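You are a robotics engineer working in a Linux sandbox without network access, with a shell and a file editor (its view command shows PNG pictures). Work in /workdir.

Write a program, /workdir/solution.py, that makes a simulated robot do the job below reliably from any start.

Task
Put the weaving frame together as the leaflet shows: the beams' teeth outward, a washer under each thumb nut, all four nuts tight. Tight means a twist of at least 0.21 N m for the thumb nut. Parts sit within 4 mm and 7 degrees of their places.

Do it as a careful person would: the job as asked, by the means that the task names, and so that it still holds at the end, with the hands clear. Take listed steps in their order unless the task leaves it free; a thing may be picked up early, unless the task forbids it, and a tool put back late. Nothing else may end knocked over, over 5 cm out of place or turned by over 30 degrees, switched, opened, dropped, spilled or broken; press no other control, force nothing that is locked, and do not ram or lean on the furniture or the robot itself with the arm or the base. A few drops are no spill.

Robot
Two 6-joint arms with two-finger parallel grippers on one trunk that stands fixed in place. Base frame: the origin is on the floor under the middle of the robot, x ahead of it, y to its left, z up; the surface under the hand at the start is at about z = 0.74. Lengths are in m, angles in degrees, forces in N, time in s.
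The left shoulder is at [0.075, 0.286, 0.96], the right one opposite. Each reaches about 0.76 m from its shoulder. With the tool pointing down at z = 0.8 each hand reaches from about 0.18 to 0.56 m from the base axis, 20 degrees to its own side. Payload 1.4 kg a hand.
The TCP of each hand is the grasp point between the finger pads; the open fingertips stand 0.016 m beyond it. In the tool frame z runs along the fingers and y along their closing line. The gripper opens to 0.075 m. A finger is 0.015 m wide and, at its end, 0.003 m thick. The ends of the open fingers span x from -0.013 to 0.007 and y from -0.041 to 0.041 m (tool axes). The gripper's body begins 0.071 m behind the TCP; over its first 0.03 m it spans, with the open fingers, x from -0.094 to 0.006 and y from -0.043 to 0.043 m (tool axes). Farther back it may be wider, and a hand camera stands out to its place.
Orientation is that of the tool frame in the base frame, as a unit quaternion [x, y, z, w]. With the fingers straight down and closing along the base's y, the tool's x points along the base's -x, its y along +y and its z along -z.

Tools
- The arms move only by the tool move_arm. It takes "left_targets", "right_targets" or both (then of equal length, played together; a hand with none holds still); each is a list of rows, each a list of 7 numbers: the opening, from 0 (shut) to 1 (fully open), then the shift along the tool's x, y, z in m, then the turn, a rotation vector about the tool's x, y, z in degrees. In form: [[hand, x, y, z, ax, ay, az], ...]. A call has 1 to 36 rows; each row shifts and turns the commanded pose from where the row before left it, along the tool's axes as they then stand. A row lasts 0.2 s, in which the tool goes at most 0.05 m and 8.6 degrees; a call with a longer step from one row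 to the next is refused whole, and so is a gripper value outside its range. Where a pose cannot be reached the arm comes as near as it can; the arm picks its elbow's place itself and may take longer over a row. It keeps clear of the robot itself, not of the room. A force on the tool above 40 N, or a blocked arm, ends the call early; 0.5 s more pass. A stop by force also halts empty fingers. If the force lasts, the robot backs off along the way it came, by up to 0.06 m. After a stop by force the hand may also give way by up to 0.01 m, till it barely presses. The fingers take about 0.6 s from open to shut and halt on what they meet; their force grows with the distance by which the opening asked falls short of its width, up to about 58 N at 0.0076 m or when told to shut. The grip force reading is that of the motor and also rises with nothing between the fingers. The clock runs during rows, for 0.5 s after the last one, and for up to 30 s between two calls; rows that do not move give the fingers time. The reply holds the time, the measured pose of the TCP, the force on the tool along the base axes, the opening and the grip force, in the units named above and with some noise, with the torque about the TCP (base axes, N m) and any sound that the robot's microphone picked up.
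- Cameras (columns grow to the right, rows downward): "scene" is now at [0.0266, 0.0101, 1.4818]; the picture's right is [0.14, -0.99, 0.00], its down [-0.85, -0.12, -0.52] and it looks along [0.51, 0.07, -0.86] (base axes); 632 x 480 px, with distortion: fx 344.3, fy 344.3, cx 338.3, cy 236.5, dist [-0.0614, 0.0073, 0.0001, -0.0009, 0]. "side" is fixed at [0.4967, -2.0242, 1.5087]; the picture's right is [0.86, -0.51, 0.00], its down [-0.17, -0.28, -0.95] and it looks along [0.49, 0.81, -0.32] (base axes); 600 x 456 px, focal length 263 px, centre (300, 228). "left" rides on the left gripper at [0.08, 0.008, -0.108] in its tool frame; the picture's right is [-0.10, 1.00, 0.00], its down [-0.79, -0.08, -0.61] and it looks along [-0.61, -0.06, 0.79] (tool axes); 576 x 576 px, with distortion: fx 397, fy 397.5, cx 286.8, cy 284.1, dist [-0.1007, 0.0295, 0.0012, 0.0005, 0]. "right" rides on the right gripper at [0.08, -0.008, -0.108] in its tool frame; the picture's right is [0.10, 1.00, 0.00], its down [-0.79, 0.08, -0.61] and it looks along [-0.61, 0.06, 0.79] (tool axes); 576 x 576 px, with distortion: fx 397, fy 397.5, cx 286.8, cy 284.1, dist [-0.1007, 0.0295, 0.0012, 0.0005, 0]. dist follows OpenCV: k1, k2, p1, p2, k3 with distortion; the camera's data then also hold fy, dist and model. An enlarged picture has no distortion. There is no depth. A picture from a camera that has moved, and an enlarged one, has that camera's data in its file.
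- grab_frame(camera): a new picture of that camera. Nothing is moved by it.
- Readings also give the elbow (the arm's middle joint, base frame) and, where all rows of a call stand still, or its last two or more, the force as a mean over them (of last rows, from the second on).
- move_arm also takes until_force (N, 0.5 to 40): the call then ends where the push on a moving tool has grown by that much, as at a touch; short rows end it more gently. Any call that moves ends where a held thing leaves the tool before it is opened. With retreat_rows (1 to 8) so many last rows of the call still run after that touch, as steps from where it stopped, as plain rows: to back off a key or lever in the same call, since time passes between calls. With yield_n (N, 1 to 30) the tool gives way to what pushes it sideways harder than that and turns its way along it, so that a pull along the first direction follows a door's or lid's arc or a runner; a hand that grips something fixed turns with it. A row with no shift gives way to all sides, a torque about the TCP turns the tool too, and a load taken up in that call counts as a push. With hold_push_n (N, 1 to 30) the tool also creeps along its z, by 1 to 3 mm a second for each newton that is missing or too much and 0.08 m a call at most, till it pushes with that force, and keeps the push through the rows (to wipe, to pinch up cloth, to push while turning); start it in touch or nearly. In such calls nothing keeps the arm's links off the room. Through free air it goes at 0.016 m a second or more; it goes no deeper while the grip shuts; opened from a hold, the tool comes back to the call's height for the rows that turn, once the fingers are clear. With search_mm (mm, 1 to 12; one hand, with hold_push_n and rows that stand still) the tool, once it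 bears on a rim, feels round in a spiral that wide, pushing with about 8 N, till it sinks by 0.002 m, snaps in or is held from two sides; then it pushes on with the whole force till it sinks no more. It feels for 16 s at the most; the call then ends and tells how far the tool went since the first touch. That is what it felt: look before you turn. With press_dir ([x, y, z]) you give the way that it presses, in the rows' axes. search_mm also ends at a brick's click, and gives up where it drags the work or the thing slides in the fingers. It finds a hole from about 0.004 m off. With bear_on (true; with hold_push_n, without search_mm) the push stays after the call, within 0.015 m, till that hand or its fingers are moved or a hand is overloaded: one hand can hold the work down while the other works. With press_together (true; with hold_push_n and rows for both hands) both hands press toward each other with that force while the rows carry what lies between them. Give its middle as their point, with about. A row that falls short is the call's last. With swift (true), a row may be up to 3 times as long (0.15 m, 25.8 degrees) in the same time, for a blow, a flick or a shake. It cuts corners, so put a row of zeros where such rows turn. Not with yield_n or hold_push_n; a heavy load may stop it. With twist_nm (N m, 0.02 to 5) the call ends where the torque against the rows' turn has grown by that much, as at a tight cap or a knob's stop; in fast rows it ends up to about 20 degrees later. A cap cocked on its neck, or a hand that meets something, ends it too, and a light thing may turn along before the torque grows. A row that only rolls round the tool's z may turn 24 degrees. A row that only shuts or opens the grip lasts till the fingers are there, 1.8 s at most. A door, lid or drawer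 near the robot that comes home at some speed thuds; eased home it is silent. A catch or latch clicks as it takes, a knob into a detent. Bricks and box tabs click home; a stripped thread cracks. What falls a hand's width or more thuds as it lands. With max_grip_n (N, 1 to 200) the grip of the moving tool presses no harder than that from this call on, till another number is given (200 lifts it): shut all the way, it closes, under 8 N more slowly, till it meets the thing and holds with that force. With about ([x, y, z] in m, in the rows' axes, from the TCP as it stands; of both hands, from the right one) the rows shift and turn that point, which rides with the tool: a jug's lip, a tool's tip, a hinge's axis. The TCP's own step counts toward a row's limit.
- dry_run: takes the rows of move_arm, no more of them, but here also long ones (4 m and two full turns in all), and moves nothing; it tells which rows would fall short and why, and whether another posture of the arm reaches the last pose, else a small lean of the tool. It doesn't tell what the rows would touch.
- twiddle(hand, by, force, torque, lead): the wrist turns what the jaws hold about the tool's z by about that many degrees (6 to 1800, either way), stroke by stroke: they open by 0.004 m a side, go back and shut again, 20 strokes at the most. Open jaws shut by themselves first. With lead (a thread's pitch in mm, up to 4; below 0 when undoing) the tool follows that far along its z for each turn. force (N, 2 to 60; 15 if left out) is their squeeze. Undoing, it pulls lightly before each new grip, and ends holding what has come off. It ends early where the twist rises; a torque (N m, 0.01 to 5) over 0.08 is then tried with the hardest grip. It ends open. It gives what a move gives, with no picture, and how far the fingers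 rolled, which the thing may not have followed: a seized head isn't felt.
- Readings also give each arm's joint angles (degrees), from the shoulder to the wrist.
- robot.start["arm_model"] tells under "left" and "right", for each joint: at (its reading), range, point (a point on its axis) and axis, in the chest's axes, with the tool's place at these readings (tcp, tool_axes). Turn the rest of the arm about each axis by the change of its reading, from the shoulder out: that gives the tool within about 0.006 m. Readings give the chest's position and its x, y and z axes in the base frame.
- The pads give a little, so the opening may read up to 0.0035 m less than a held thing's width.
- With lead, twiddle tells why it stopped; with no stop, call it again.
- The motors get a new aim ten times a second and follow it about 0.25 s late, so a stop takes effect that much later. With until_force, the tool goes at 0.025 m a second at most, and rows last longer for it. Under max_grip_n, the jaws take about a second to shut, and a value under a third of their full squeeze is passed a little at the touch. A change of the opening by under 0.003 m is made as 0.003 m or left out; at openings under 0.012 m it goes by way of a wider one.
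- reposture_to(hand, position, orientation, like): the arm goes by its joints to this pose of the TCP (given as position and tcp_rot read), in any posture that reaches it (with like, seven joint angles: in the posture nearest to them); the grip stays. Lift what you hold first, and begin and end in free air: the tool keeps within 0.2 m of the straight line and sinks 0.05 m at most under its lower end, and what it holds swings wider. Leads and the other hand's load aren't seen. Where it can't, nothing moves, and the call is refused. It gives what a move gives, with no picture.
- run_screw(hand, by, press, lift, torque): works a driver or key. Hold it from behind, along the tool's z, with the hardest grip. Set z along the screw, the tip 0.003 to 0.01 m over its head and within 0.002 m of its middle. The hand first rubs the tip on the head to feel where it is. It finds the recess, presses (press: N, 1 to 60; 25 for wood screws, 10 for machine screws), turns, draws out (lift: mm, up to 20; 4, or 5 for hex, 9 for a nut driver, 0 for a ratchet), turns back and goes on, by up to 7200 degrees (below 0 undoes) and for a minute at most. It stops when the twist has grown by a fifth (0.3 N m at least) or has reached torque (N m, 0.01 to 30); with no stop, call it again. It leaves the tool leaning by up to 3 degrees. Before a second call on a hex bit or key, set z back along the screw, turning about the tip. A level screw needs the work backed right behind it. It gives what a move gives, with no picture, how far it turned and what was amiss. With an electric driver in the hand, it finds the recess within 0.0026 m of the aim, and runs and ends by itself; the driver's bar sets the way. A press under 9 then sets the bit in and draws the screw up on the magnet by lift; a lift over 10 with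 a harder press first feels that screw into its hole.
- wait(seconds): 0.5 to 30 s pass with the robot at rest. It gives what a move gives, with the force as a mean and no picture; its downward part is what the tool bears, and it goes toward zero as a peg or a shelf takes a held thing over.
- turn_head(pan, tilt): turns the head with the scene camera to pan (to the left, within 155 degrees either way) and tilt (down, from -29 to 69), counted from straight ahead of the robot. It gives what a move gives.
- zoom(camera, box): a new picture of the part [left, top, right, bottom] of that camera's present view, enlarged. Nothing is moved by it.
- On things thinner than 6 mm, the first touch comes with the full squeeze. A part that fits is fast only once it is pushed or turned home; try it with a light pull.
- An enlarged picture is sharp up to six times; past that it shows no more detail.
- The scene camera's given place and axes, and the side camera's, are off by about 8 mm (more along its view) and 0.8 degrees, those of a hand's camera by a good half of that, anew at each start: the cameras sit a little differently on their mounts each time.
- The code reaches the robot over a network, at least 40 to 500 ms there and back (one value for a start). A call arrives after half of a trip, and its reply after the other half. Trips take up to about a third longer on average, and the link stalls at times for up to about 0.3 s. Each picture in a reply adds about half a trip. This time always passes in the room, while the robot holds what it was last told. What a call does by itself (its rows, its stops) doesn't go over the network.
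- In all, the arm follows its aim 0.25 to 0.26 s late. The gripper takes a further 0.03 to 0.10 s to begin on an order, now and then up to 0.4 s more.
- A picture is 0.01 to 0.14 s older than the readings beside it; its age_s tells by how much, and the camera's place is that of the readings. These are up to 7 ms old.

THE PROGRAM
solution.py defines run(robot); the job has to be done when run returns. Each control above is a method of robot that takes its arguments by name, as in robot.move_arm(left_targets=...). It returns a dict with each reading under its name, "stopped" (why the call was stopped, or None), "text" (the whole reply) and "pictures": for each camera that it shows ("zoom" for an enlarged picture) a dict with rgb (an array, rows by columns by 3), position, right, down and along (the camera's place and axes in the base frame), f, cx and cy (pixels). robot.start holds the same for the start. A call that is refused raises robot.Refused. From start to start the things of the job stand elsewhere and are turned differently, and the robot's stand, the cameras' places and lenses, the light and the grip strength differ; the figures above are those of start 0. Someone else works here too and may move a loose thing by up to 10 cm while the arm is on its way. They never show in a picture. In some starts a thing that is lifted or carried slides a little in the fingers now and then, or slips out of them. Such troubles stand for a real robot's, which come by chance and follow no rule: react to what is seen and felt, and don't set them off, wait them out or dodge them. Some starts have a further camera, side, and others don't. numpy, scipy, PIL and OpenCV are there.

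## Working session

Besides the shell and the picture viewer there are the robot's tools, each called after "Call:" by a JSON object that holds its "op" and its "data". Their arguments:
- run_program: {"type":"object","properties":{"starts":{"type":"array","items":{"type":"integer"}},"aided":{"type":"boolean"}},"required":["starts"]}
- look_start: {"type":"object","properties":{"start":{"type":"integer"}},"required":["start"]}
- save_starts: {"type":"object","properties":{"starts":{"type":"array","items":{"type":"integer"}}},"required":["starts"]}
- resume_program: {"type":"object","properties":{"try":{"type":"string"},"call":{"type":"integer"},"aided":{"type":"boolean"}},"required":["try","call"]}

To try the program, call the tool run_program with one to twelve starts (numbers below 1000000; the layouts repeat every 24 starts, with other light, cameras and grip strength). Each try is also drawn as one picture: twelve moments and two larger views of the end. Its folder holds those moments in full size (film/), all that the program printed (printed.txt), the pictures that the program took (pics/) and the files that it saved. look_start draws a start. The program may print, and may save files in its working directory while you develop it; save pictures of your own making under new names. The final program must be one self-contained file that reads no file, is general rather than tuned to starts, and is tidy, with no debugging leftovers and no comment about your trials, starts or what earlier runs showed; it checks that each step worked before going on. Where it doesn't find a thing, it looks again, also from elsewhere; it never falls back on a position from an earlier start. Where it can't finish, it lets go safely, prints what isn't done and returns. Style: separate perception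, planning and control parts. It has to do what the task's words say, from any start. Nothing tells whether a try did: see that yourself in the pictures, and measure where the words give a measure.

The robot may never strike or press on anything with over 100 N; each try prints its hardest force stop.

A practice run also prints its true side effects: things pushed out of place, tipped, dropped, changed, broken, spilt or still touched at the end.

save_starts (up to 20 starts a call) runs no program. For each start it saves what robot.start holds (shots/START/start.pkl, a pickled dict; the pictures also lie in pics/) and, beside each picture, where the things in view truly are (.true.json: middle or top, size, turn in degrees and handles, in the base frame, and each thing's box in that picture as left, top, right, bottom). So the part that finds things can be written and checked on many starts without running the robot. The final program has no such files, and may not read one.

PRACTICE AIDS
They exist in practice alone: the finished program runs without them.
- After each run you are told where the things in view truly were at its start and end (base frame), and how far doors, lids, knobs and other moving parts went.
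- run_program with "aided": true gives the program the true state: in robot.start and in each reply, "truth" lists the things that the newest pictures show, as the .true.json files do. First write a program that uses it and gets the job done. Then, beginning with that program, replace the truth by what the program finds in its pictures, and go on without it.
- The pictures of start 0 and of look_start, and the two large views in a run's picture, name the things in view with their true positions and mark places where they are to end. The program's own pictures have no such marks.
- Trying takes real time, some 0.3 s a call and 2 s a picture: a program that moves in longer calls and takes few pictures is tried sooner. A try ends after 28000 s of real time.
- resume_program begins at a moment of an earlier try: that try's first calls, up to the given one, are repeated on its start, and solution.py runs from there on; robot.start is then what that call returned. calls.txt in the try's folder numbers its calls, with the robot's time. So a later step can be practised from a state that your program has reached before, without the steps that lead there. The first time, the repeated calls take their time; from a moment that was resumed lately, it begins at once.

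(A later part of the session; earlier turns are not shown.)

```bash
cd /workdir; ls -la . src dev runs; cat src/00_head.py src/10_geometry.py
```

```text
.:
total 40
drwxr-xr-x  8 agent agent 4096 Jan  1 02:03 .
drwxr-xr-x 22 root  root  4096 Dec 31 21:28 ..
drwxr-xr-x  3 agent agent 4096 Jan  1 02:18 dev
drwxr-xr-x  2 agent agent 4096 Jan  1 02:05 pics
drwxr-xr-x 12 agent agent 4096 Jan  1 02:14 runs
drwxr-xr-x 14 agent agent 4096 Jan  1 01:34 shots
-rw-r--r--  1 agent agent 2068 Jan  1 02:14 solution.py
drwxr-xr-x  2 agent agent 4096 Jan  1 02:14 src
drwxr-xr-x  3 agent agent 4096 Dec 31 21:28 start0

dev:
total 50072
drwxr-xr-x 3 agent agent     4096 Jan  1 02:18 .
drwxr-xr-x 8 agent agent     4096 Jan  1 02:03 ..
drwxr-xr-x 2 agent agent     4096 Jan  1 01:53 __pycache__
-rw-r--r-- 1 agent agent     1953 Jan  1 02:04 ba.py
-rw-r--r-- 1 agent agent     2237 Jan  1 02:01 bp.py
-rw-r--r-- 1 agent agent   124884 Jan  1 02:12 cal11.pkl
-rw-r--r-- 1 agent agent   124884 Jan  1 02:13 cal2.pkl
-rw-r--r-- 1 agent agent   124884 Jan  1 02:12 cal5.pkl
-rw-r--r-- 1 agent agent   124884 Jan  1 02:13 cal9.pkl
-rw-r--r-- 1 agent agent     1900 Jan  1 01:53 k0.py
-rw-r--r-- 1 agent agent 25344705 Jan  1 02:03 m1.pkl
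-rw-r--r-- 1 agent agent      944 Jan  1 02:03 m1.py
-rw-r--r-- 1 agent agent 25347219 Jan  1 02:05 m2.pkl
-rw-r--r-- 1 agent agent      826 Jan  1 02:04 m2.py
-rw-r--r-- 1 agent agent     1254 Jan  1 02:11 m3.py
-rw-r--r-- 1 agent agent     3069 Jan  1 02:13 m4.py
-rw-r--r-- 1 agent agent      921 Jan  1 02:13 m5.py
-rw-r--r-- 1 agent agent     3336 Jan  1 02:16 m6.py
-rw-r--r-- 1 agent agent     1085 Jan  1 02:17 m7.py
-rw-r--r-- 1 agent agent      870 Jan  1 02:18 m8.py
-rw-r--r-- 1 agent agent     7052 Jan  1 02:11 meas.py
-rw-r--r-- 1 agent agent      758 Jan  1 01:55 sheet.py

runs:
total 48
drwxr-xr-x 12 agent agent 4096 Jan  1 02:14 .
drwxr-xr-x  8 agent agent 4096 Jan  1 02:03 ..
drwxr-xr-x  4 agent agent 4096 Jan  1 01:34 002_start0
drwxr-xr-x  4 agent agent 4096 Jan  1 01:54 003_start0
drwxr-xr-x  4 agent agent 4096 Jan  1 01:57 004_start11
drwxr-xr-x  4 agent agent 4096 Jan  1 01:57 004_start2
drwxr-xr-x  4 agent agent 4096 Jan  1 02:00 005_start11
drwxr-xr-x  4 agent agent 4096 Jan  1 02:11 006_start11
drwxr-xr-x  4 agent agent 4096 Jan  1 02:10 006_start2
drwxr-xr-x  4 agent agent 4096 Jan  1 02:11 006_start5
drwxr-xr-x  4 agent agent 4096 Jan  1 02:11 006_start9
drwxr-xr-x  4 agent agent 4096 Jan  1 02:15 007_start11

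src:
total 32
drwxr-xr-x 2 agent agent 4096 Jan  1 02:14 .
drwxr-xr-x 8 agent agent 4096 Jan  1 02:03 ..
-rw-r--r-- 1 agent agent  259 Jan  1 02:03 00_head.py
-rw-r--r-- 1 agent agent 6705 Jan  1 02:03 10_geometry.py
-rw-r--r-- 1 agent agent 7085 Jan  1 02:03 30_vision.py
-rw-r--r-- 1 agent agent 3309 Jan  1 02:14 40_kinematics.py
"""Puts the weaving frame together: beams, washers, thumb nuts, heddle blocks, heddle bar, comb."""
import functools
import itertools
import math

import cv2
import numpy as np
from scipy.spatial import ConvexHull
from scipy.spatial.transform import Rotation
# ======================================================================================
# Geometry
# ======================================================================================
MM = 0.001
EX, EY, EZ = np.eye(3)


def unit(v):
    v = np.asarray(v, float)
    return v / np.maximum(np.linalg.norm(v, axis=-1, keepdims=True), 1e-12)


def rot(vector):
    """Rotation matrix of a rotation vector (radians)."""
    return cv2.Rodrigues(np.asarray(vector, float))[0]


def rot_vector(R):
    return Rotation.from_matrix(R).as_rotvec()


def frame(position=(0, 0, 0), R=None):
    T = np.eye(4)
    T[:3, 3] = position
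    if R is not None:
        T[:3, :3] = R
    return T


def turn(axis, degrees):
    return frame(R=rot(unit(axis) * math.radians(degrees)))


def inverse(T):
    return frame(-T[:3, :3].T @ T[:3, 3], T[:3, :3].T)


def apply(T, points):
    return np.asarray(points, float) @ T[:3, :3].T + T[:3, 3]


def shifted(T, shift):
    return frame(T[:3, 3] + shift, T[:3, :3])


def turned_about(T, point, vector):
    """The pose T turned about a point by a rotation vector, both given in T's parent frame."""
    R = rot(vector)
    return frame(point + R @ (T[:3, 3] - point), R @ T[:3, :3])


def nudged(T, step):
    """The pose T after a step: shift, then turn about its own origin, in the parent's axes."""
    return frame(T[:3, 3] + step[:3], rot(step[3:]) @ T[:3, :3])


def step_between(A, B):
    """The step that takes pose A to pose B."""
    return np.r_[B[:3, 3] - A[:3, 3], rot_vector(B[:3, :3] @ A[:3, :3].T)]


def gap(A, B):
    """Distance (m) and angle (degrees) between two poses."""
    step = step_between(A, B)
    return np.linalg.norm(step[:3]), math.degrees(np.linalg.norm(step[3:]))


def between(A, B, share):
    return nudged(A, step_between(A, B) * share)


def angle_between(u, v):
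    return math.degrees(math.acos(np.clip(unit(u) @ unit(v), -1, 1)))


def aligning(u, v):
    """Rotation vector of the shortest turn that takes direction u to direction v."""
    axis = np.cross(unit(u), unit(v))
    return unit(axis) * math.atan2(np.linalg.norm(axis), unit(u) @ unit(v))


def heading(v):
    return math.degrees(math.atan2(v[1], v[0]))


def wrapped(degrees, period=360.0):
    return (degrees + period / 2) % period - period / 2


def skew(v):
    return np.array([[0, -v[2], v[1]], [v[2], 0, -v[0]], [-v[1], v[0], 0]])


def rectangle(x0, x1, y0, y1):
    return np.array([[x0, y0], [x1, y0], [x1, y1], [x0, y1]], float)


def polygon(radius, corners, centre=(0, 0), phase=0.0):
    a = (np.arange(corners) + phase) * 2 * math.pi / corners
    return np.c_[np.cos(a), np.sin(a)] * radius + centre


class Solid:
    """A convex body, as its corners and the planes (normal, offset) that bound it."""

    def __init__(self, corners):
        self.corners = np.asarray(corners, float)
        planes = ConvexHull(self.corners).equations
        self.planes = planes[np.unique(np.round(planes, 6), axis=0, return_index=True)[1]]
        self.centre = (self.corners.min(0) + self.corners.max(0)) / 2
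        self.radius = np.linalg.norm(self.corners - self.centre, axis=1).max()

    def distance(self, points):
        """Lower bound of each point's distance from the solid; negative inside."""
        return (points @ self.planes[:, :3].T + self.planes[:, 3]).max(1)

    def blocks(self, points, eye, grow):
        """Which lines of sight from the points to the eye pass through the solid."""
        at_point = points @ self.planes[:, :3].T + self.planes[:, 3] - grow
        at_eye = self.planes[:, :3] @ eye + self.planes[:, 3] - grow
        fall = at_point - at_eye
        cross = at_point / np.where(np.abs(fall) < 1e-12, 1e-12, fall)
        enter = np.where(fall >= 0, cross, 0).max(1)
        leave = np.where(fall < 0, cross, 1).min(1)
        return np.maximum(enter, 0) < np.minimum(leave, 1)


class Shape:
    """A rigid shape: edges to be matched in pictures, and convex solids that hide and collide.

    Its builders take millimetres. An edge has two ends, the normals of its two faces, a weight,
    and a kind: a CREASE shows with either face, a ROUND one only on the outline.
    """
    CREASE, ROUND = 0, 1

    def __init__(self):
        self.solids, self._edges = [], []

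    def edge(self, a, b, first, second, kind=CREASE, weight=1.0):
        if weight > 0:
            self._edges.append(np.r_[np.asarray(a) * MM, np.asarray(b) * MM, first, second, kind, weight])

    def solid(self, corners):
        self.solids.append(Solid(np.asarray(corners, float) * MM))

    def prism(self, outline, z0, z1, axes=np.eye(3), kind=CREASE, weights=(1, 1, 1), solid=True):
        """An outline (anticlockwise) drawn out along z; weights are for its foot, side and top edges."""
        low = np.c_[outline, np.full(len(outline), z0)] @ axes.T
        high = np.c_[outline, np.full(len(outline), z1)] @ axes.T
        up = axes[:, 2]
        sides = unit(np.cross(np.roll(low, -1, 0) - low, up))
        for i in range(len(outline)):
            j = (i + 1) % len(outline)
            self.edge(low[i], low[j], sides[i], -up, weight=weights[0])
            self.edge(low[i], high[i], sides[i], sides[i - 1], kind, weights[1])
            self.edge(high[i], high[j], sides[i], up, weight=weights[2])
        if solid:
            self.solid(np.r_[low, high])

    def box(self, x0, x1, y0, y1, z0, z1, weights=(1, 1, 1)):
        self.prism(rectangle(x0, x1, y0, y1), z0, z1, weights=weights)

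    def cylinder(self, radius, z0, z1, centre=(0, 0), axes=np.eye(3), weights=(1, 1, 1)):
        self.prism(polygon(radius, 36, centre), z0, z1, axes, self.ROUND, weights, solid=False)
        outline = polygon(radius, 12, centre)
        self.solid(np.r_[np.c_[outline, np.full(12, z0)], np.c_[outline, np.full(12, z1)]] @ axes.T)

    def rim(self, outline, z, facing=1, weight=1.0):
        """The rim of a hole in a face that looks up or down."""
        points = np.c_[outline, np.full(len(outline), z)]
        for a, b in zip(points, np.roll(points, -1, 0)):
            self.edge(a, b, EZ * facing, EZ * facing, weight=weight)

    def finished(self):
        table = np.array(self._edges).reshape(-1, 14)
        self.a, self.b, self.first, self.second = (table[:, i:i + 3] for i in (0, 3, 6, 9))
        self.round, self.weight = table[:, 12] == self.ROUND, table[:, 13]
        self.corners = np.concatenate([s.corners for s in self.solids])
        self.centre = (self.corners.min(0) + self.corners.max(0)) / 2
        self.radius = np.linalg.norm(self.corners - self.centre, axis=1).max()
        return self

    def distance(self, points):
        return np.min([s.distance(points) for s in self.solids], axis=0)
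```

```bash
cd /workdir; cat src/30_vision.py src/40_kinematics.py; cat dev/k0.py
```

```text
# ======================================================================================
# Perception: pictures, and fitting the edges of shapes to them
# ======================================================================================
class Picture:
    """A picture with its lens. Camera axes: x to the right, y down, z along the view."""

    def __init__(self, data):
        self.rgb = np.asarray(data["rgb"], np.uint8)
        self.smooth = cv2.GaussianBlur(self.rgb.astype(np.float32), (0, 0), 0.7)
        self.height, self.width = self.rgb.shape[:2]
        self.focal = np.array([data["f"], data.get("fy") or data["f"]], float)
        self.centre = np.array([data["cx"], data["cy"]], float) + PIXEL_ORIGIN
        self.dist = np.zeros(5) if data.get("dist") is None else np.array(data["dist"], float)
        axes = np.c_[data["right"], data["down"], data["along"]]
        self.read_pose = frame(data["position"], Rotation.from_matrix(axes).as_matrix())

    def project(self, points):
        """Pixels of points given in camera axes."""
        x, y = np.clip(points[:, :2] / np.maximum(points[:, 2:], 1e-3), -1.8, 1.8).T
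        k1, k2, p1, p2, k3 = self.dist
        r2 = x * x + y * y
        radial = 1 + r2 * (k1 + r2 * (k2 + r2 * k3))
        bent = np.c_[x * radial + 2 * p1 * x * y + p2 * (r2 + 2 * x * x),
                     y * radial + p1 * (r2 + 2 * y * y) + 2 * p2 * x * y]
        return bent * self.focal + self.centre

    def rays(self, pixels):
        """Lines of sight of pixels, in camera axes, with z = 1."""
        pixels = np.atleast_2d(pixels).astype(float)
        rays = np.c_[(pixels - self.centre) / self.focal, np.ones(len(pixels))]
        for _ in range(8):
            rays[:, :2] += (pixels - self.project(rays)) / self.focal
        return rays

    def holds(self, pixels, border=3):
        return ((pixels >= border) & (pixels <= [self.width - 1 - border, self.height - 1 - border])).all(1)

    def colours(self, pixels):
        """Colours at an array of pixels (..., 2)."""
        grid = pixels.reshape(len(pixels), -1, 2).astype(np.float32)
        found = cv2.remap(self.smooth, grid, None, cv2.INTER_LINEAR, borderMode=cv2.BORDER_REPLICATE)
        return found.reshape(pixels.shape[:-1] + (3,))


def hidden(points, scenery):
    """Which points (camera axes) the scenery hides: a list of (shape, pose in camera axes, growth)."""
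    lost = np.zeros(len(points), bool)
    rays, ranges = unit(points), np.linalg.norm(points, axis=1)

    def passing(index, centre, radius):
        along = np.clip(rays[index] @ centre, 0, ranges[index])
        return index[np.linalg.norm(rays[index] * along[:, None] - centre, axis=1) < radius]

    for shape, T, grow in scenery:
        near = passing(np.flatnonzero(~lost), apply(T, shape.centre), shape.radius + 2 * abs(grow))
        if len(near):
            back = inverse(T)
            for solid in shape.solids:
                index = passing(near, apply(T, solid.centre), solid.radius + 2 * abs(grow))
                if len(index):
                    lost[index] |= solid.blocks(apply(back, points[index]), back[:3, 3], grow)
    return lost


class Trace:
    """Points on the visible edges of a shape in one picture, and the picture's edges near them."""
    CHOICES = 3

    def __init__(self, picture, shape, T, scenery, spacing=5.0):
        """T is the shape's pose in camera axes."""
        self.picture = picture
        eye = inverse(T)[:3, 3]
        sight = unit(eye - (shape.a + shape.b) / 2)
        first, second = (sight * shape.first).sum(1), (sight * shape.second).sum(1)
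        outline = (first > 0) != (second > 0)
        shown = np.flatnonzero(np.where(shape.round, outline, np.maximum(first, second) > 0.05))
        a, b = apply(T, shape.a[shown]), apply(T, shape.b[shown])
        length = np.linalg.norm(picture.project(a) - picture.project(b), axis=1)
        length[np.maximum(a[:, 2], b[:, 2]) < 0.02] = 0
        marks = np.r_[0, np.cumsum(np.minimum(length, 4000))]
        stations = np.arange(spacing / 2, marks[-1], spacing)
        which = np.searchsorted(marks, stations) - 1
        edge = shown[which]
        share = (stations - marks[which]) / (marks[which + 1] - marks[which])
        run = shape.b[edge] - shape.a[edge]
        local = shape.a[edge] + run * share[:, None]
        seen = apply(T, local)
        keep = np.flatnonzero(picture.holds(picture.project(seen)) & (seen[:, 2] > 0.02))
        keep = keep[~hidden(seen[keep], scenery)]
        self.edge, self.share, self.local = edge[keep], share[keep], local[keep]
        self.weight, self.outline = shape.weight[self.edge], outline[self.edge]
        self.pixels = picture.project(seen[keep])
        along = unit(picture.project(apply(T, self.local + unit(run[keep]) * 1e-4)) - self.pixels)
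        self.normals = np.c_[along[:, 1], -along[:, 0]]
        outward = (shape.first + shape.second)[self.edge]
        out = picture.project(apply(T, self.local + outward * 1e-4)) - self.pixels
        self.normals *= np.where((out * self.normals).sum(1) < 0, -1, 1)[:, None]

    def __len__(self):
        return len(self.local)

    def search(self, reach):
        """Finds the strongest edges within reach (pixels) to either side of each point."""
        reach = int(math.ceil(reach))
        offsets = np.arange(-reach - 2, reach + 3)
        line = self.pixels[:, None] + self.normals[:, None] * offsets[:, None]
        along = self.normals[:, None, ::-1] * [1.5, -1.5]
        strips = [self.picture.colours(line + along * k) for k in (-1, 0, 1)]
        profile = sum(strips) / 3
        slope = np.linalg.norm(profile[:, 2:] - profile[:, :-2], axis=2) / 2
        askew = np.linalg.norm(strips[2] - strips[0], axis=2)[:, 2:-2] / 3
        before, here, after = slope[:, :-2], slope[:, 1:-1], slope[:, 2:]
        peak = (here >= before) & (here > after) & (here > 3) & (askew < 0.6 * here) & self.picture.holds(
            line[:, 2:-2].reshape(-1, 2), 2).reshape(here.shape)
        place = offsets[2:-2] + 0.5 * (before - after) / np.minimum(before - 2 * here + after, -1e-6)
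        strength = np.where(peak, here, 0)
        best = np.argsort(-strength, axis=1)[:, :self.CHOICES]
        self.strength = np.take_along_axis(strength, best, 1)
        self.places = np.take_along_axis(place, best, 1) + (self.pixels * self.normals).sum(1)[:, None]

    def equations(self, T, tolerance):
        """Misfits (pixels) at pose T, their weights, and their slopes for shifts in camera axes."""
        seen = apply(T, self.local)
        misfits = (self.picture.project(seen) * self.normals).sum(1)[:, None] - self.places
        trust = self.strength / (self.strength + 8) / (1 + (misfits / tolerance) ** 2) ** 2
        pick = trust.argmax(1)[:, None]
        misfit, trust = np.take_along_axis(misfits, pick, 1)[:, 0], np.take_along_axis(trust, pick, 1)[:, 0]
        scale = self.normals * self.picture.focal / seen[:, 2:]
        slope = np.c_[scale, -(scale * seen[:, :2]).sum(1) / seen[:, 2]]
        return misfit, trust * self.weight, slope, seen
# ======================================================================================
# The arms' kinematics
# ======================================================================================
DOWN = np.diag([-1.0, 1.0, -1.0])   # fingers down, camera toward the robot


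class Linkage:
    """Closed-form kinematics of one arm: a swivel, three pitch joints, a wrist yaw and a roll."""

    def __init__(self, model, chest):
        point = np.array(model["point"], float) + chest
        self.swivel = np.r_[point[0, :2], point[1, 2]]
        self.offset = np.linalg.norm(point[1] - self.swivel)
        upper, fore = point[3] - point[1], point[4] - point[3]
        self.upper, self.fore = np.linalg.norm(upper), np.linalg.norm(fore)
        self.straight = model["at"][3] - angle_between(upper, fore)
        axes = np.array(model["tool_axes"], float).T
        wrist = point[6] + axes[:, 2] * (axes[:, 2] @ (point[5] - point[6]))
        self.link = np.linalg.norm(wrist - point[4])
        self.wrist = axes.T @ (wrist - chest - model["tcp"])
        self.limits = np.array(model["range"], float)[[0, 1, 3, 4, 5, 6]]
        self.limits[0], self.limits[4] = (-140, 140), self.limits[4] - 90

    def solve(self, poses):
        """For tool poses (n, 4, 4): joint angles in degrees, and each joint's point and axis."""
        R = poses[:, :3, :3]
        wrist = poses[:, :3, 3] + R @ self.wrist
        out = wrist - self.swivel
        azimuth = np.arctan2(out[:, 1], out[:, 0])
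        radial = np.c_[np.cos(azimuth), np.sin(azimuth), 0 * azimuth]
        across = np.cross(EZ, radial)
        z = R[:, :, 2]
        pitch = np.arctan2((z * radial).sum(1), -z[:, 2])
        yaw = np.arcsin(np.clip((z * across).sum(1), -1, 1))
        forward = np.hypot(out[:, 0], out[:, 1]) - self.offset - self.link * np.sin(pitch)
        rise = out[:, 2] + self.link * np.cos(pitch)
        cosine = (forward ** 2 + rise ** 2 - self.upper ** 2 - self.fore ** 2) / (2 * self.upper * self.fore)
        bend = np.arccos(np.clip(cosine, -1, 1))
        lean = np.arctan2(forward, rise) - np.arctan2(self.fore * np.sin(bend), self.upper + self.fore * np.cos(bend))
        yaw_axis = radial * np.cos(pitch)[:, None] + EZ * np.sin(pitch)[:, None]
        roll = np.arctan2((R[:, :, 1] * yaw_axis).sum(1), -(R[:, :, 0] * yaw_axis).sum(1))
        angles = np.degrees(np.c_[azimuth, lean, bend, math.pi - pitch - lean - bend, yaw, roll])
        angles[:, 2:4] += self.straight, -self.straight
        shoulder = self.swivel + radial * self.offset
        elbow = shoulder + self.upper * (radial * np.sin(lean)[:, None] + EZ * np.cos(lean)[:, None])
        knuckle = shoulder + radial * forward[:, None] + EZ * rise[:, None]
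        points = np.stack([self.swivel + 0 * shoulder, shoulder, elbow, knuckle, wrist, wrist], 1)
        axes = np.stack([EZ + 0 * across, across, across, across, yaw_axis, z], 1)
        return angles, points, axes

    def margin(self, poses):
        """How many degrees the joints keep from their limits, and the elbow from being nearly straight."""
        angles = self.solve(np.asarray(poses).reshape(-1, 4, 4))[0]
        free = np.minimum(angles - self.limits[:, 0], self.limits[:, 1] - angles).min(1)
        return np.minimum(free, (angles[:, 2] - self.straight - 16) / 2)
import numpy as np, pickle, json
from scipy.spatial.transform import Rotation as Rot
def rv(v): return Rot.from_rotvec(v).as_matrix()
def logR(R): return Rot.from_matrix(R).as_rotvec()
DOWN=np.diag([-1.,1,-1])
def pose(r,h): return np.array(r[h+'_position']), Rot.from_quat(r[h+'_tcp_rot']).as_matrix()
def rows_between(p0,R0,p1,R1,g,step=0.04,ang=7.5,n=None):
    w=logR(R0.T@R1)
    n=n or int(max(1,np.ceil(np.linalg.norm(p1-p0)/step),np.ceil(np.degrees(np.linalg.norm(w))/ang)))
    rows=[];R=R0
    for i in range(n):
        rows.append([g,*map(float,R.T@(p1-p0)/n),*map(float,np.degrees(w)/n)])
        R=R@rv(w/n)
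    return rows
class Dev:
    def __init__(s,robot):
        s.robot=robot; s.r=robot.start; s.cmd={h:pose(s.r,h) for h in('left','right')}; s.g={'left':1,'right':1}; s.log=[]
    def go(s,h,p,R=None,g=None,still=0,**kw):
        p0,R0=s.cmd[h]; R=R0 if R is None else R; p=np.array(p,float)
        if g is not None: s.g[h]=g
        rows=rows_between(p0,R0,p,R,s.g[h],**{k:kw.pop(k) for k in('step','ang','n') if k in kw})+[[s.g[h],0,0,0,0,0,0]]*still
        for i in range(0,len(rows),36):
            s.r=s.robot.move_arm(**{h+'_targets':rows[i:i+36]},**kw)
        s.cmd[h]=(p,R)
        if s.r['stopped']: print('STOP',s.r['stopped'])
        return s.r
    def err(s,h):
        p,R=pose(s.r,h); return np.round((p-s.cmd[h][0])*1000,1), np.round(np.degrees(logR(R@s.cmd[h][1].T)),1)
    def shot(s,cam,tag='',box=None):
        r=s.robot.grab_frame(camera=cam) if box is None else s.robot.zoom(camera=cam,box=box)
        s.log.append(dict(tag=tag,cam=cam,reply=r,last=s.r)); return r
    def save(s): pickle.dump(s.log,open('log.pkl','wb'))
def tool(yaw=0,tilt=0,tdir=0):
    """fingers leaning by tilt toward azimuth tdir, yawed by yaw"""
    a=np.radians(tdir); ax=np.array([np.sin(a),-np.cos(a),0])
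    return rv(ax*np.radians(tilt))@rv([0,0,np.radians(yaw)])@DOWN
```

```bash
cd /workdir; cat dev/meas.py; cat dev/m4.py; cat solution.py
```

```text
import sys,pickle,numpy as np,cv2
PIXEL_ORIGIN=0.0
for f in ('00_head','10_geometry','30_vision'): exec(open(f'/workdir/src/{f}.py').read())
P0=dict(bx=155,by=420,bz=9, hx0=89,hx1=131,hy0=-393,hy1=-174,hz=18,hm1=-200,hm2=-270,hmx=110,hm=6.3,hsx=15.5,hsy=4.5,
  wx0=31.5,wx1=38.5,wy0=-382,wy1=-183,wz=8, rx=44,rw=4,ry0=177,ry1=293,rz=10,
  cx=78,cw=4,cy0=328,cy1=362,cz=8,ccy=345,cc0=6,cc1=14,ccz=14,
  fx0=63,fx1=88,fy=130,fz=18,sx=75,sy=110,sr=3,sz=54,my=-30,mx=75,m=6.3,cb0=24,cb1=55,slx=15.5,sly=4.5,slc=40,
  bl=98,bw=13,bh=16,br=3.7,bhx=75,tn=8,tw=2,tl=23,tz0=2,tz1=14,
  wr=11,wh=4,whr=3.7,nr=15,nh=14,nhr=3,nph=0,
  kx=15,ky=10,kz0=14,kz1=46,kn=6,knz=30,kt=6,
  ar=11,al=64,asr=5,asl=95,
  mt=4,mw=15,mz=36,mhw=26,mhz=46,mtz=74,mtw=2,mtt=3)
XA=np.array([[0,0,1.],[1,0,0],[0,1,0]]) # outline in (y,z), drawn along x
YA=np.array([[1.,0,0],[0,0,-1],[0,1,0]]) # outline in (x,z), drawn along -y
def shapes(p,only=None):
    globals().update(p); S={}
    s=Shape(); s.box(-bx,bx,-by,by,-bz,0,(0.3,0.3,1)); s.box(hx0,hx1,hy0,hy1,0,hz,(.3,1,1))
    for y in (hm1,hm2): s.rim(rectangle(hmx-hm,hmx+hm,y-hm,y+hm),hz)
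    s.box(wx0,wx1,wy0,wy1,0,wz,(.3,1,1))
    for k in(-1,1):
        s.box(k*rx-rw,k*rx+rw,ry0,ry1,0,rz,(.3,1,1)); s.box(k*cx-cw,k*cx+cw,cy0,cy1,0,cz,(.3,1,1))
        s.box(k*cx-cw,k*cx+cw,ccy+cc0,ccy+cc1,cz,ccz,(0,1,1)); s.box(k*cx-cw,k*cx+cw,ccy-cc1,ccy-cc0,cz,ccz,(0,1,1))
    S['board']=s.finished()
    s=Shape(); 
    s.prism(np.array([[-fx1,-fy],[-fx0,-fy],[-fx0,cb0],[fx0,cb0],[fx0,-fy],[fx1,-fy],[fx1,fy],[fx0,fy],[fx0,cb1],[-fx0,cb1],[-fx0,fy],[-fx1,fy]],float),0,fz,weights=(.3,1,1),solid=False)
    s.box(-fx1,-fx0,-fy,fy,0,fz,(0,0,0)); s.box(fx0,fx1,-fy,fy,0,fz,(0,0,0)); s.box(-fx1,fx1,cb0,cb1,0,fz,(0,0,0))
    for k in(-1,1):
        s.rim(rectangle(k*mx-m,k*mx+m,my-m,my+m),fz)
        for j in(-1,1): s.cylinder(sr,fz,sz,(k*sx,j*sy),weights=(0,1,1))
    s.rim(rectangle(-slx,slx,slc-sly,slc+sly),fz)
    S['base']=s.finished()
    s=Shape(); s.box(-bl,bl,-bw,bw,0,bh)
    for k in(-1,1): s.rim(polygon(br,24,(k*bhx,0)),bh)
    for i in range(-7,8): s.box(i*tn-tw,i*tn+tw,-tl,-bw+1,tz0,tz1,(1,1,1))
    S['beam']=s.finished()
    s=Shape(); s.cylinder(wr,0,wh); s.rim(polygon(whr,24),wh); S['washer']=s.finished()
    s=Shape(); s.prism(polygon(nr,12,phase=nph),0,nh,weights=(1,.3,1)); s.rim(polygon(nhr,24),nh); S['nut']=s.finished()
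    s=Shape(); s.prism(np.array([[-kx,kz0],[kx,kz0],[kx,kz1],[kn,kz1],[kn,knz],[-kn,knz],[-kn,kz1],[-kx,kz1]],float),-ky,ky,XA,solid=False)
    s.box(-ky,ky,-kx,kx,kz0,knz,(0,0,0)); s.box(-ky,ky,-kx,-kn,kz0,kz1,(0,0,0)); s.box(-ky,ky,kn,kx,kz0,kz1,(0,0,0)); s.box(-kt,kt,-kt,kt,0,kz0+1,(1,1,0)); S['block']=s.finished()
    s=Shape(); s.cylinder(ar,-al,al,axes=XA); s.cylinder(asr,-asl,asl,axes=XA); S['bar']=s.finished()
    s=Shape(); s.box(-mw,mw,-mt,mt,0,mz+1,(1,1,0)); s.box(-mhw,mhw,-mt,mt,mz,mhz)
    for i in range(-3,4): s.box(i*8-mtw,i*8+mtw,-mtt,mtt,mhz-1,mtz,(0,1,1))
    S['comb']=s.finished()
    return S
NAMES={'toothed warp beam':'beam','heddle block':'block','grooved heddle bar':'bar','weaving comb':'comb','thick washer':'washer','thumb nut':'nut','frame base':'base','weaving frame board':'board'}
def truth_poses(tr):
    out=[]
    for t in tr:
        if t['name'] not in NAMES: continue
        n=NAMES[t['name']]; c=t['centre']; z=t['foot_top_z'][0]
        if n=='board': z=.749
        if n=='bar': z=c[2]
        out.append([n,frame([c[0],c[1],z],rot([0,0,np.radians(t['yaw']+90)]))])
    return out
def draw(pic,traces,scale=1):
    im=cv2.resize(pic.rgb,None,fx=scale,fy=scale,interpolation=cv2.INTER_CUBIC)
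    for t in traces:
        for p in t.pixels: cv2.circle(im,tuple(np.round(((p+.5)*scale-.5)*16).astype(int).tolist()),12,(255,0,255),-1,cv2.LINE_AA,4)
    return im
def dark_mask(pic):
    g=pic.smooth; m=((g.max(2)<105)&(g.max(2)-g.min(2)<22)).astype(np.uint8)
    m=cv2.morphologyEx(m,cv2.MORPH_OPEN,np.ones((3,3)))
    n,l=cv2.connectedComponents(m); keep=np.unique(l[-20:]); m=np.isin(l,keep[keep>0]).astype(np.uint8)
    return cv2.dilate(m,np.ones((9,9)))>0
def subset(t,k):
    for a in('edge','share','local','weight','outline','pixels','normals'): setattr(t,a,getattr(t,a)[k])
def traces_of(pic,C,bodies,S,spacing=5):
    Ci=inverse(C); sc=[(S[n],Ci@T,-1e-4) for n,T in bodies]; out=[]
    for i,(n,T) in enumerate(bodies):
        t=Trace(pic,S[n],Ci@T,sc,spacing)
        if getattr(pic,'mask',None) is not None and len(t):
            q=np.round(t.pixels).astype(int); subset(t,~pic.mask[q[:,1],q[:,0]])
        if len(t): t.body=i; out.append(t)
    return out
def fit_cam(pic,C,bodies,S,sched):
    for reach,tol in sched:
        ts=traces_of(pic,C,bodies,S)
        for t in ts: t.search(reach)
        for it in range(6):
            H=np.diag([1e4]*3+[1e3]*3).astype(float); g=np.zeros(6); sw=0;n=0
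            for t in ts:
                r,w,J,X=t.equations(inverse(C)@bodies[t.body][1],tol)
                Jw=J@C[:3,:3].T; A=-np.c_[Jw,np.cross(X@C[:3,:3].T,Jw)]
                H+=A.T@(A*w[:,None]); g+=A.T@(w*r); sw+=w.sum(); n+=t.weight.sum()
            C=nudged(C,-np.linalg.solve(H,g))
    return C,sw/n,H
def coarse(pic,C,bodies,S,span=60):
    gx=cv2.Sobel(pic.smooth,-1,1,0)/8;gy=cv2.Sobel(pic.smooth,-1,0,1)/8
    maps=[]
    for k in range(8):
        a=k*np.pi/8; e=np.linalg.norm(gx*np.cos(a)+gy*np.sin(a),axis=2); o=np.linalg.norm(-gx*np.sin(a)+gy*np.cos(a),axis=2)
        e=np.maximum(e-o,0); e=e/(e+10)
        if getattr(pic,'mask',None) is not None: e[pic.mask]=0.05
        maps.append(np.pad(cv2.GaussianBlur(cv2.dilate(e,np.ones((5,5))),(0,0),2),span,mode='constant',constant_values=.05))
    res=[]
    for roll in(-4,-2,0,2,4):
      for dz in(-.01,0,.01):
        C1=C@turn(EZ,roll)@frame([0,0,dz]); ts=traces_of(pic,C1,bodies,S,10)
        px=np.round(np.concatenate([t.pixels for t in ts])).astype(int); nr=np.concatenate([t.normals for t in ts]); w=np.concatenate([t.weight for t in ts])
        k=np.round(np.arctan2(nr[:,1],nr[:,0])/(np.pi/8)).astype(int)%8
        acc=sum(ww*maps[kk][y:y+2*span+1:2,x:x+2*span+1:2] for (x,y),kk,ww in zip(px,k,w))/w.sum()
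        iy,ix=np.unravel_index(acc.argmax(),acc.shape); dx,dy=2*ix-span,2*iy-span
        res.append((acc.max(),C1@frame(R=rot([dy/pic.focal[0],-dx/pic.focal[0],0]))))
    res.sort(key=lambda a:-a[0]); return [r[1] for r in res[:4]]
P0.update(hx0=88,hx1=132,hy0=-395,hy1=-175,hz=16,hm=6.5,wx0=31,wx1=39,wy0=-382.5,wy1=-182.5,rx=45,rw=5,ry0=180,ry1=300,cy0=335,cy1=365,cz=10,ccy=350,cc0=5.5,cc1=13.5,ccz=19,
  fx0=62,fx1=88,fz=20,sz=53,m=6.4,cb0=24,cb1=56,br=3.7,tz0=8.5,tz1=16,whr=3.6,nhr=3.2,kz0=12,kn=5.8,knz=32,kt=5.5,al=63,mz=40,mhz=48,mw=15,bx=154.8,by=419.6)
import json
def start_bodies(s):
    tr={}
    for f in('scene','left','right','side'):
        try:
            for t in json.load(open(f'/workdir/shots/{s}/pics/000_{f}.true.json'))['things']: tr[t['name'],tuple(t['centre'])]=t
        except FileNotFoundError: pass
    b=truth_poses(tr.values())
    for x in b:
        if x[0]=='beam': x[1][1,3]+=.005
    return b
exec(open('/workdir/dev/meas.py').read())
np.set_printoptions(linewidth=200,suppress=True,precision=2)
from scipy.optimize import least_squares
J=[0,1,3,4,5,6]
def fk(m,q):
    T=frame([0,0,.96]); ax=[]
    for j,a in zip(J,q):
        p=np.array(m['point'][j]); u=unit(m['axis'][j]); ax.append((apply(T,p),T[:3,:3]@u))
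        R=rot(u*(a-np.radians(m['at'][j]))); T=T@frame(p-R@p,R)
    return T@frame(m['tcp'],Rotation.from_matrix(np.array(m['tool_axes']).T).as_matrix()),ax
def camX(h):
    s=1 if h=='left' else -1
    return frame([.08,.008*s,-.108],Rotation.from_matrix(np.c_[[-.1*s,1,0],[-.79,-.08*s,-.61],[-.61,-.06*s,.79]]).as_matrix())
def load(s,h):
    m=pickle.load(open(f'/workdir/shots/{s}/start.pkl','rb'))['arm_model'][h]
    D=[o for o in pickle.load(open(f'/workdir/dev/cal{s}.pkl','rb')) if o['cam']==h]
    for o in D:
        o['T']=frame(o['last'][h+'_position'],Rotation.from_quat(o['last'][h+'_tcp_rot']).as_matrix())
        o['q']=np.radians(np.array(o['last'][h+'_joint angles'])[J]); o['ax']=fk(m,o['q'])[1]
        o['e']=step_between(o['read'],o['C']); o['cov']=np.linalg.inv(o['H'])*1.0+np.diag([.2e-3]*3+[1e-3]*3)**2
    return m,D
def feats(o,kind):
    c=o['read'][:3,3]; R=o['T'][:3,:3]; Jq=np.array([np.r_[np.cross(u,c-p),u] for p,u in o['ax']]).T
    F=[Jq,np.block([[R,np.zeros((3,3))],[np.zeros((3,3)),R]])]; sd=[np.radians(2)]*6+[.004]*3+[np.radians(.5)]*3
    if 'g' in kind:
        com=apply(o['T'],[-.04,0,-.11]); tau=np.array([np.cross(com-p,[0,0,-1])@u for p,u in o['ax']]); F.append(Jq*tau); sd+=[.1]*6
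    if 'b' in kind:
        F.append(np.block([[np.eye(3),-skew(c-o['ax'][0][0])],[np.zeros((3,3)),np.eye(3)]])); sd+=[.003]*3+[.01]*3
    if 's' in kind: F.append(Jq*(o['q']-np.radians([0,35,85,45,90,0]))); sd+=[.02]*6
    if 'r' in kind: F.append(np.block([[np.zeros((3,3)),-skew(c-o['T'][:3,3])@R],[np.zeros((3,3)),R]])[:,3:]); sd+=[.05]*3
    return np.hstack(F),np.array(sd)
if __name__=='__main__':
  for s in (11,2,5,9):
    for h in('right','left'):
        m,D=load(s,h)
        if s==11: print('mount',np.mean([step_between(camX(h),inverse(o['T'])@o['read']) for o in D],0)*1000,'fk err',np.abs([step_between(fk(m,o['q'])[0],o['T']) for o in D]).mean(0)*1000)
        for kind in('','r','gb','gbsr'):
            w=np.ones(len(D))
            for it in range(6):
                sd=feats(D[0],kind)[1]; H=np.diag(sd**-2.); g=0
                for o,ww in zip(D,w): F=feats(o,kind)[0]; W=np.linalg.inv(o['cov'])*ww; H=H+F.T@W@F; g=g+F.T@W@o['e']
                x=np.linalg.solve(H,g); r=np.array([o['e']-feats(o,kind)[0]@x for o in D]); c=np.array([rr@np.linalg.solve(o['cov'],rr) for rr,o in zip(r,D)]); w=1/(1+c/30)
            tip=np.array([rr[:3]+np.cross(rr[3:],o['T'][:3,3]-o['read'][:3,3]) for rr,o in zip(r,D)])
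            print(s,h,kind.ljust(4),'chi',np.median(c).round(1),'tip',np.median(np.abs(tip),0)*1000,'rot',np.degrees(np.median(np.abs(r[:,3:]),0)),'dq',np.degrees(x[:6]),*(('mnt',x[6:9]*1000,np.degrees(x[9:12])) if kind=='' else ()), *(('sag',np.degrees(x[12:18])) if kind=='gb' else()))
import sys,os,time; sys.path.insert(0,'/workdir/dev')
from k0 import *
import k0
for f in ('00_head','10_geometry','40_kinematics'): exec(open(f'/workdir/src/{f}.py').read())
def run(robot):
    d=Dev(robot)
    tr=robot.start['truth']; B=[t for t in tr if t['name']=='weaving frame board'][0]['centre']
    L=Linkage(robot.start['arm_model']['left'],np.array(robot.start['chest position']))
    print(vars(L)); print(L.solve(frame(*k0.pose(robot.start,'left'))[None])[0],robot.start['left_joint angles'])
    d.go('left',[0.22,0.45,1.0],DOWN); d.go('right',[0.22,-0.45,1.0],DOWN)
    c=d.shot('scene','s')['pictures']['scene']
    def px(p):
        q=np.array(p)-c['position']; x=q@c['right']/(q@c['along']); y=q@c['down']/(q@c['along']); k=1+c['dist'][0]*(x*x+y*y)
        return c['cx']+c['f']*x*k, c['cy']+c['f']*y*k
    p=np.array([0.36,0.0,1.0]); e=unit(c['position']-p); z=unit(np.cross(EZ,e)); z*=-np.sign(z[1])
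    for name,R,gs in (('front',np.c_[e,np.cross(z,e),z],(1,0)),('side',np.c_[np.cross(-e,z),-e,z],(0,))):
        print(name,L.solve(frame(p,R)[None])[0],L.margin(frame(p,R)))
        if L.margin(frame(p,R))<0: R=R@np.diag([-1,-1,1]); print(L.solve(frame(p,R)[None])[0])
        for g in gs:
            d.go('left',p,R,g=g,still=3); print(d.err('left')); u,v=px(p-z*0.08); d.shot('scene',name,[int(u-100),int(v-76),int(u+100),int(v+76)])
            u,v=px(p-z*0.012); d.shot('scene',name+'z',[int(u-40),int(v-30),int(u+40),int(v+30)])
    d.go('left',[0.3,0.3,1.0],DOWN,g=1)
    def look(h,pt,yaw,t,dist,half=80):
        R=tool(yaw,t,yaw); cam=np.array([-.61,0,.79]); p=np.array(pt)-R@(np.array([.08,0,-.108])+cam*dist+np.array([.79,0,.61])*0.03)
        d.go(h,p,R); print(d.err(h),p); d.shot(h,'f'); d.shot(h,'z',[288-half-20,210-half-20,288+half+20,210+half+20])
    look('left',[B[0]-0.095,B[1]+0.205,0.758],-10,32,0.19)
    look('left',[B[0]-0.078,B[1]+0.35,0.758],10,25,0.19)
    d.go('left',[0.22,0.45,1.0],DOWN)
    look('right',[B[0]+0.11,B[1]-0.36,0.795],-70,25,0.2,100)
    look('right',[0.433,-0.284,0.765],10,30,0.22)
    d.save()
```

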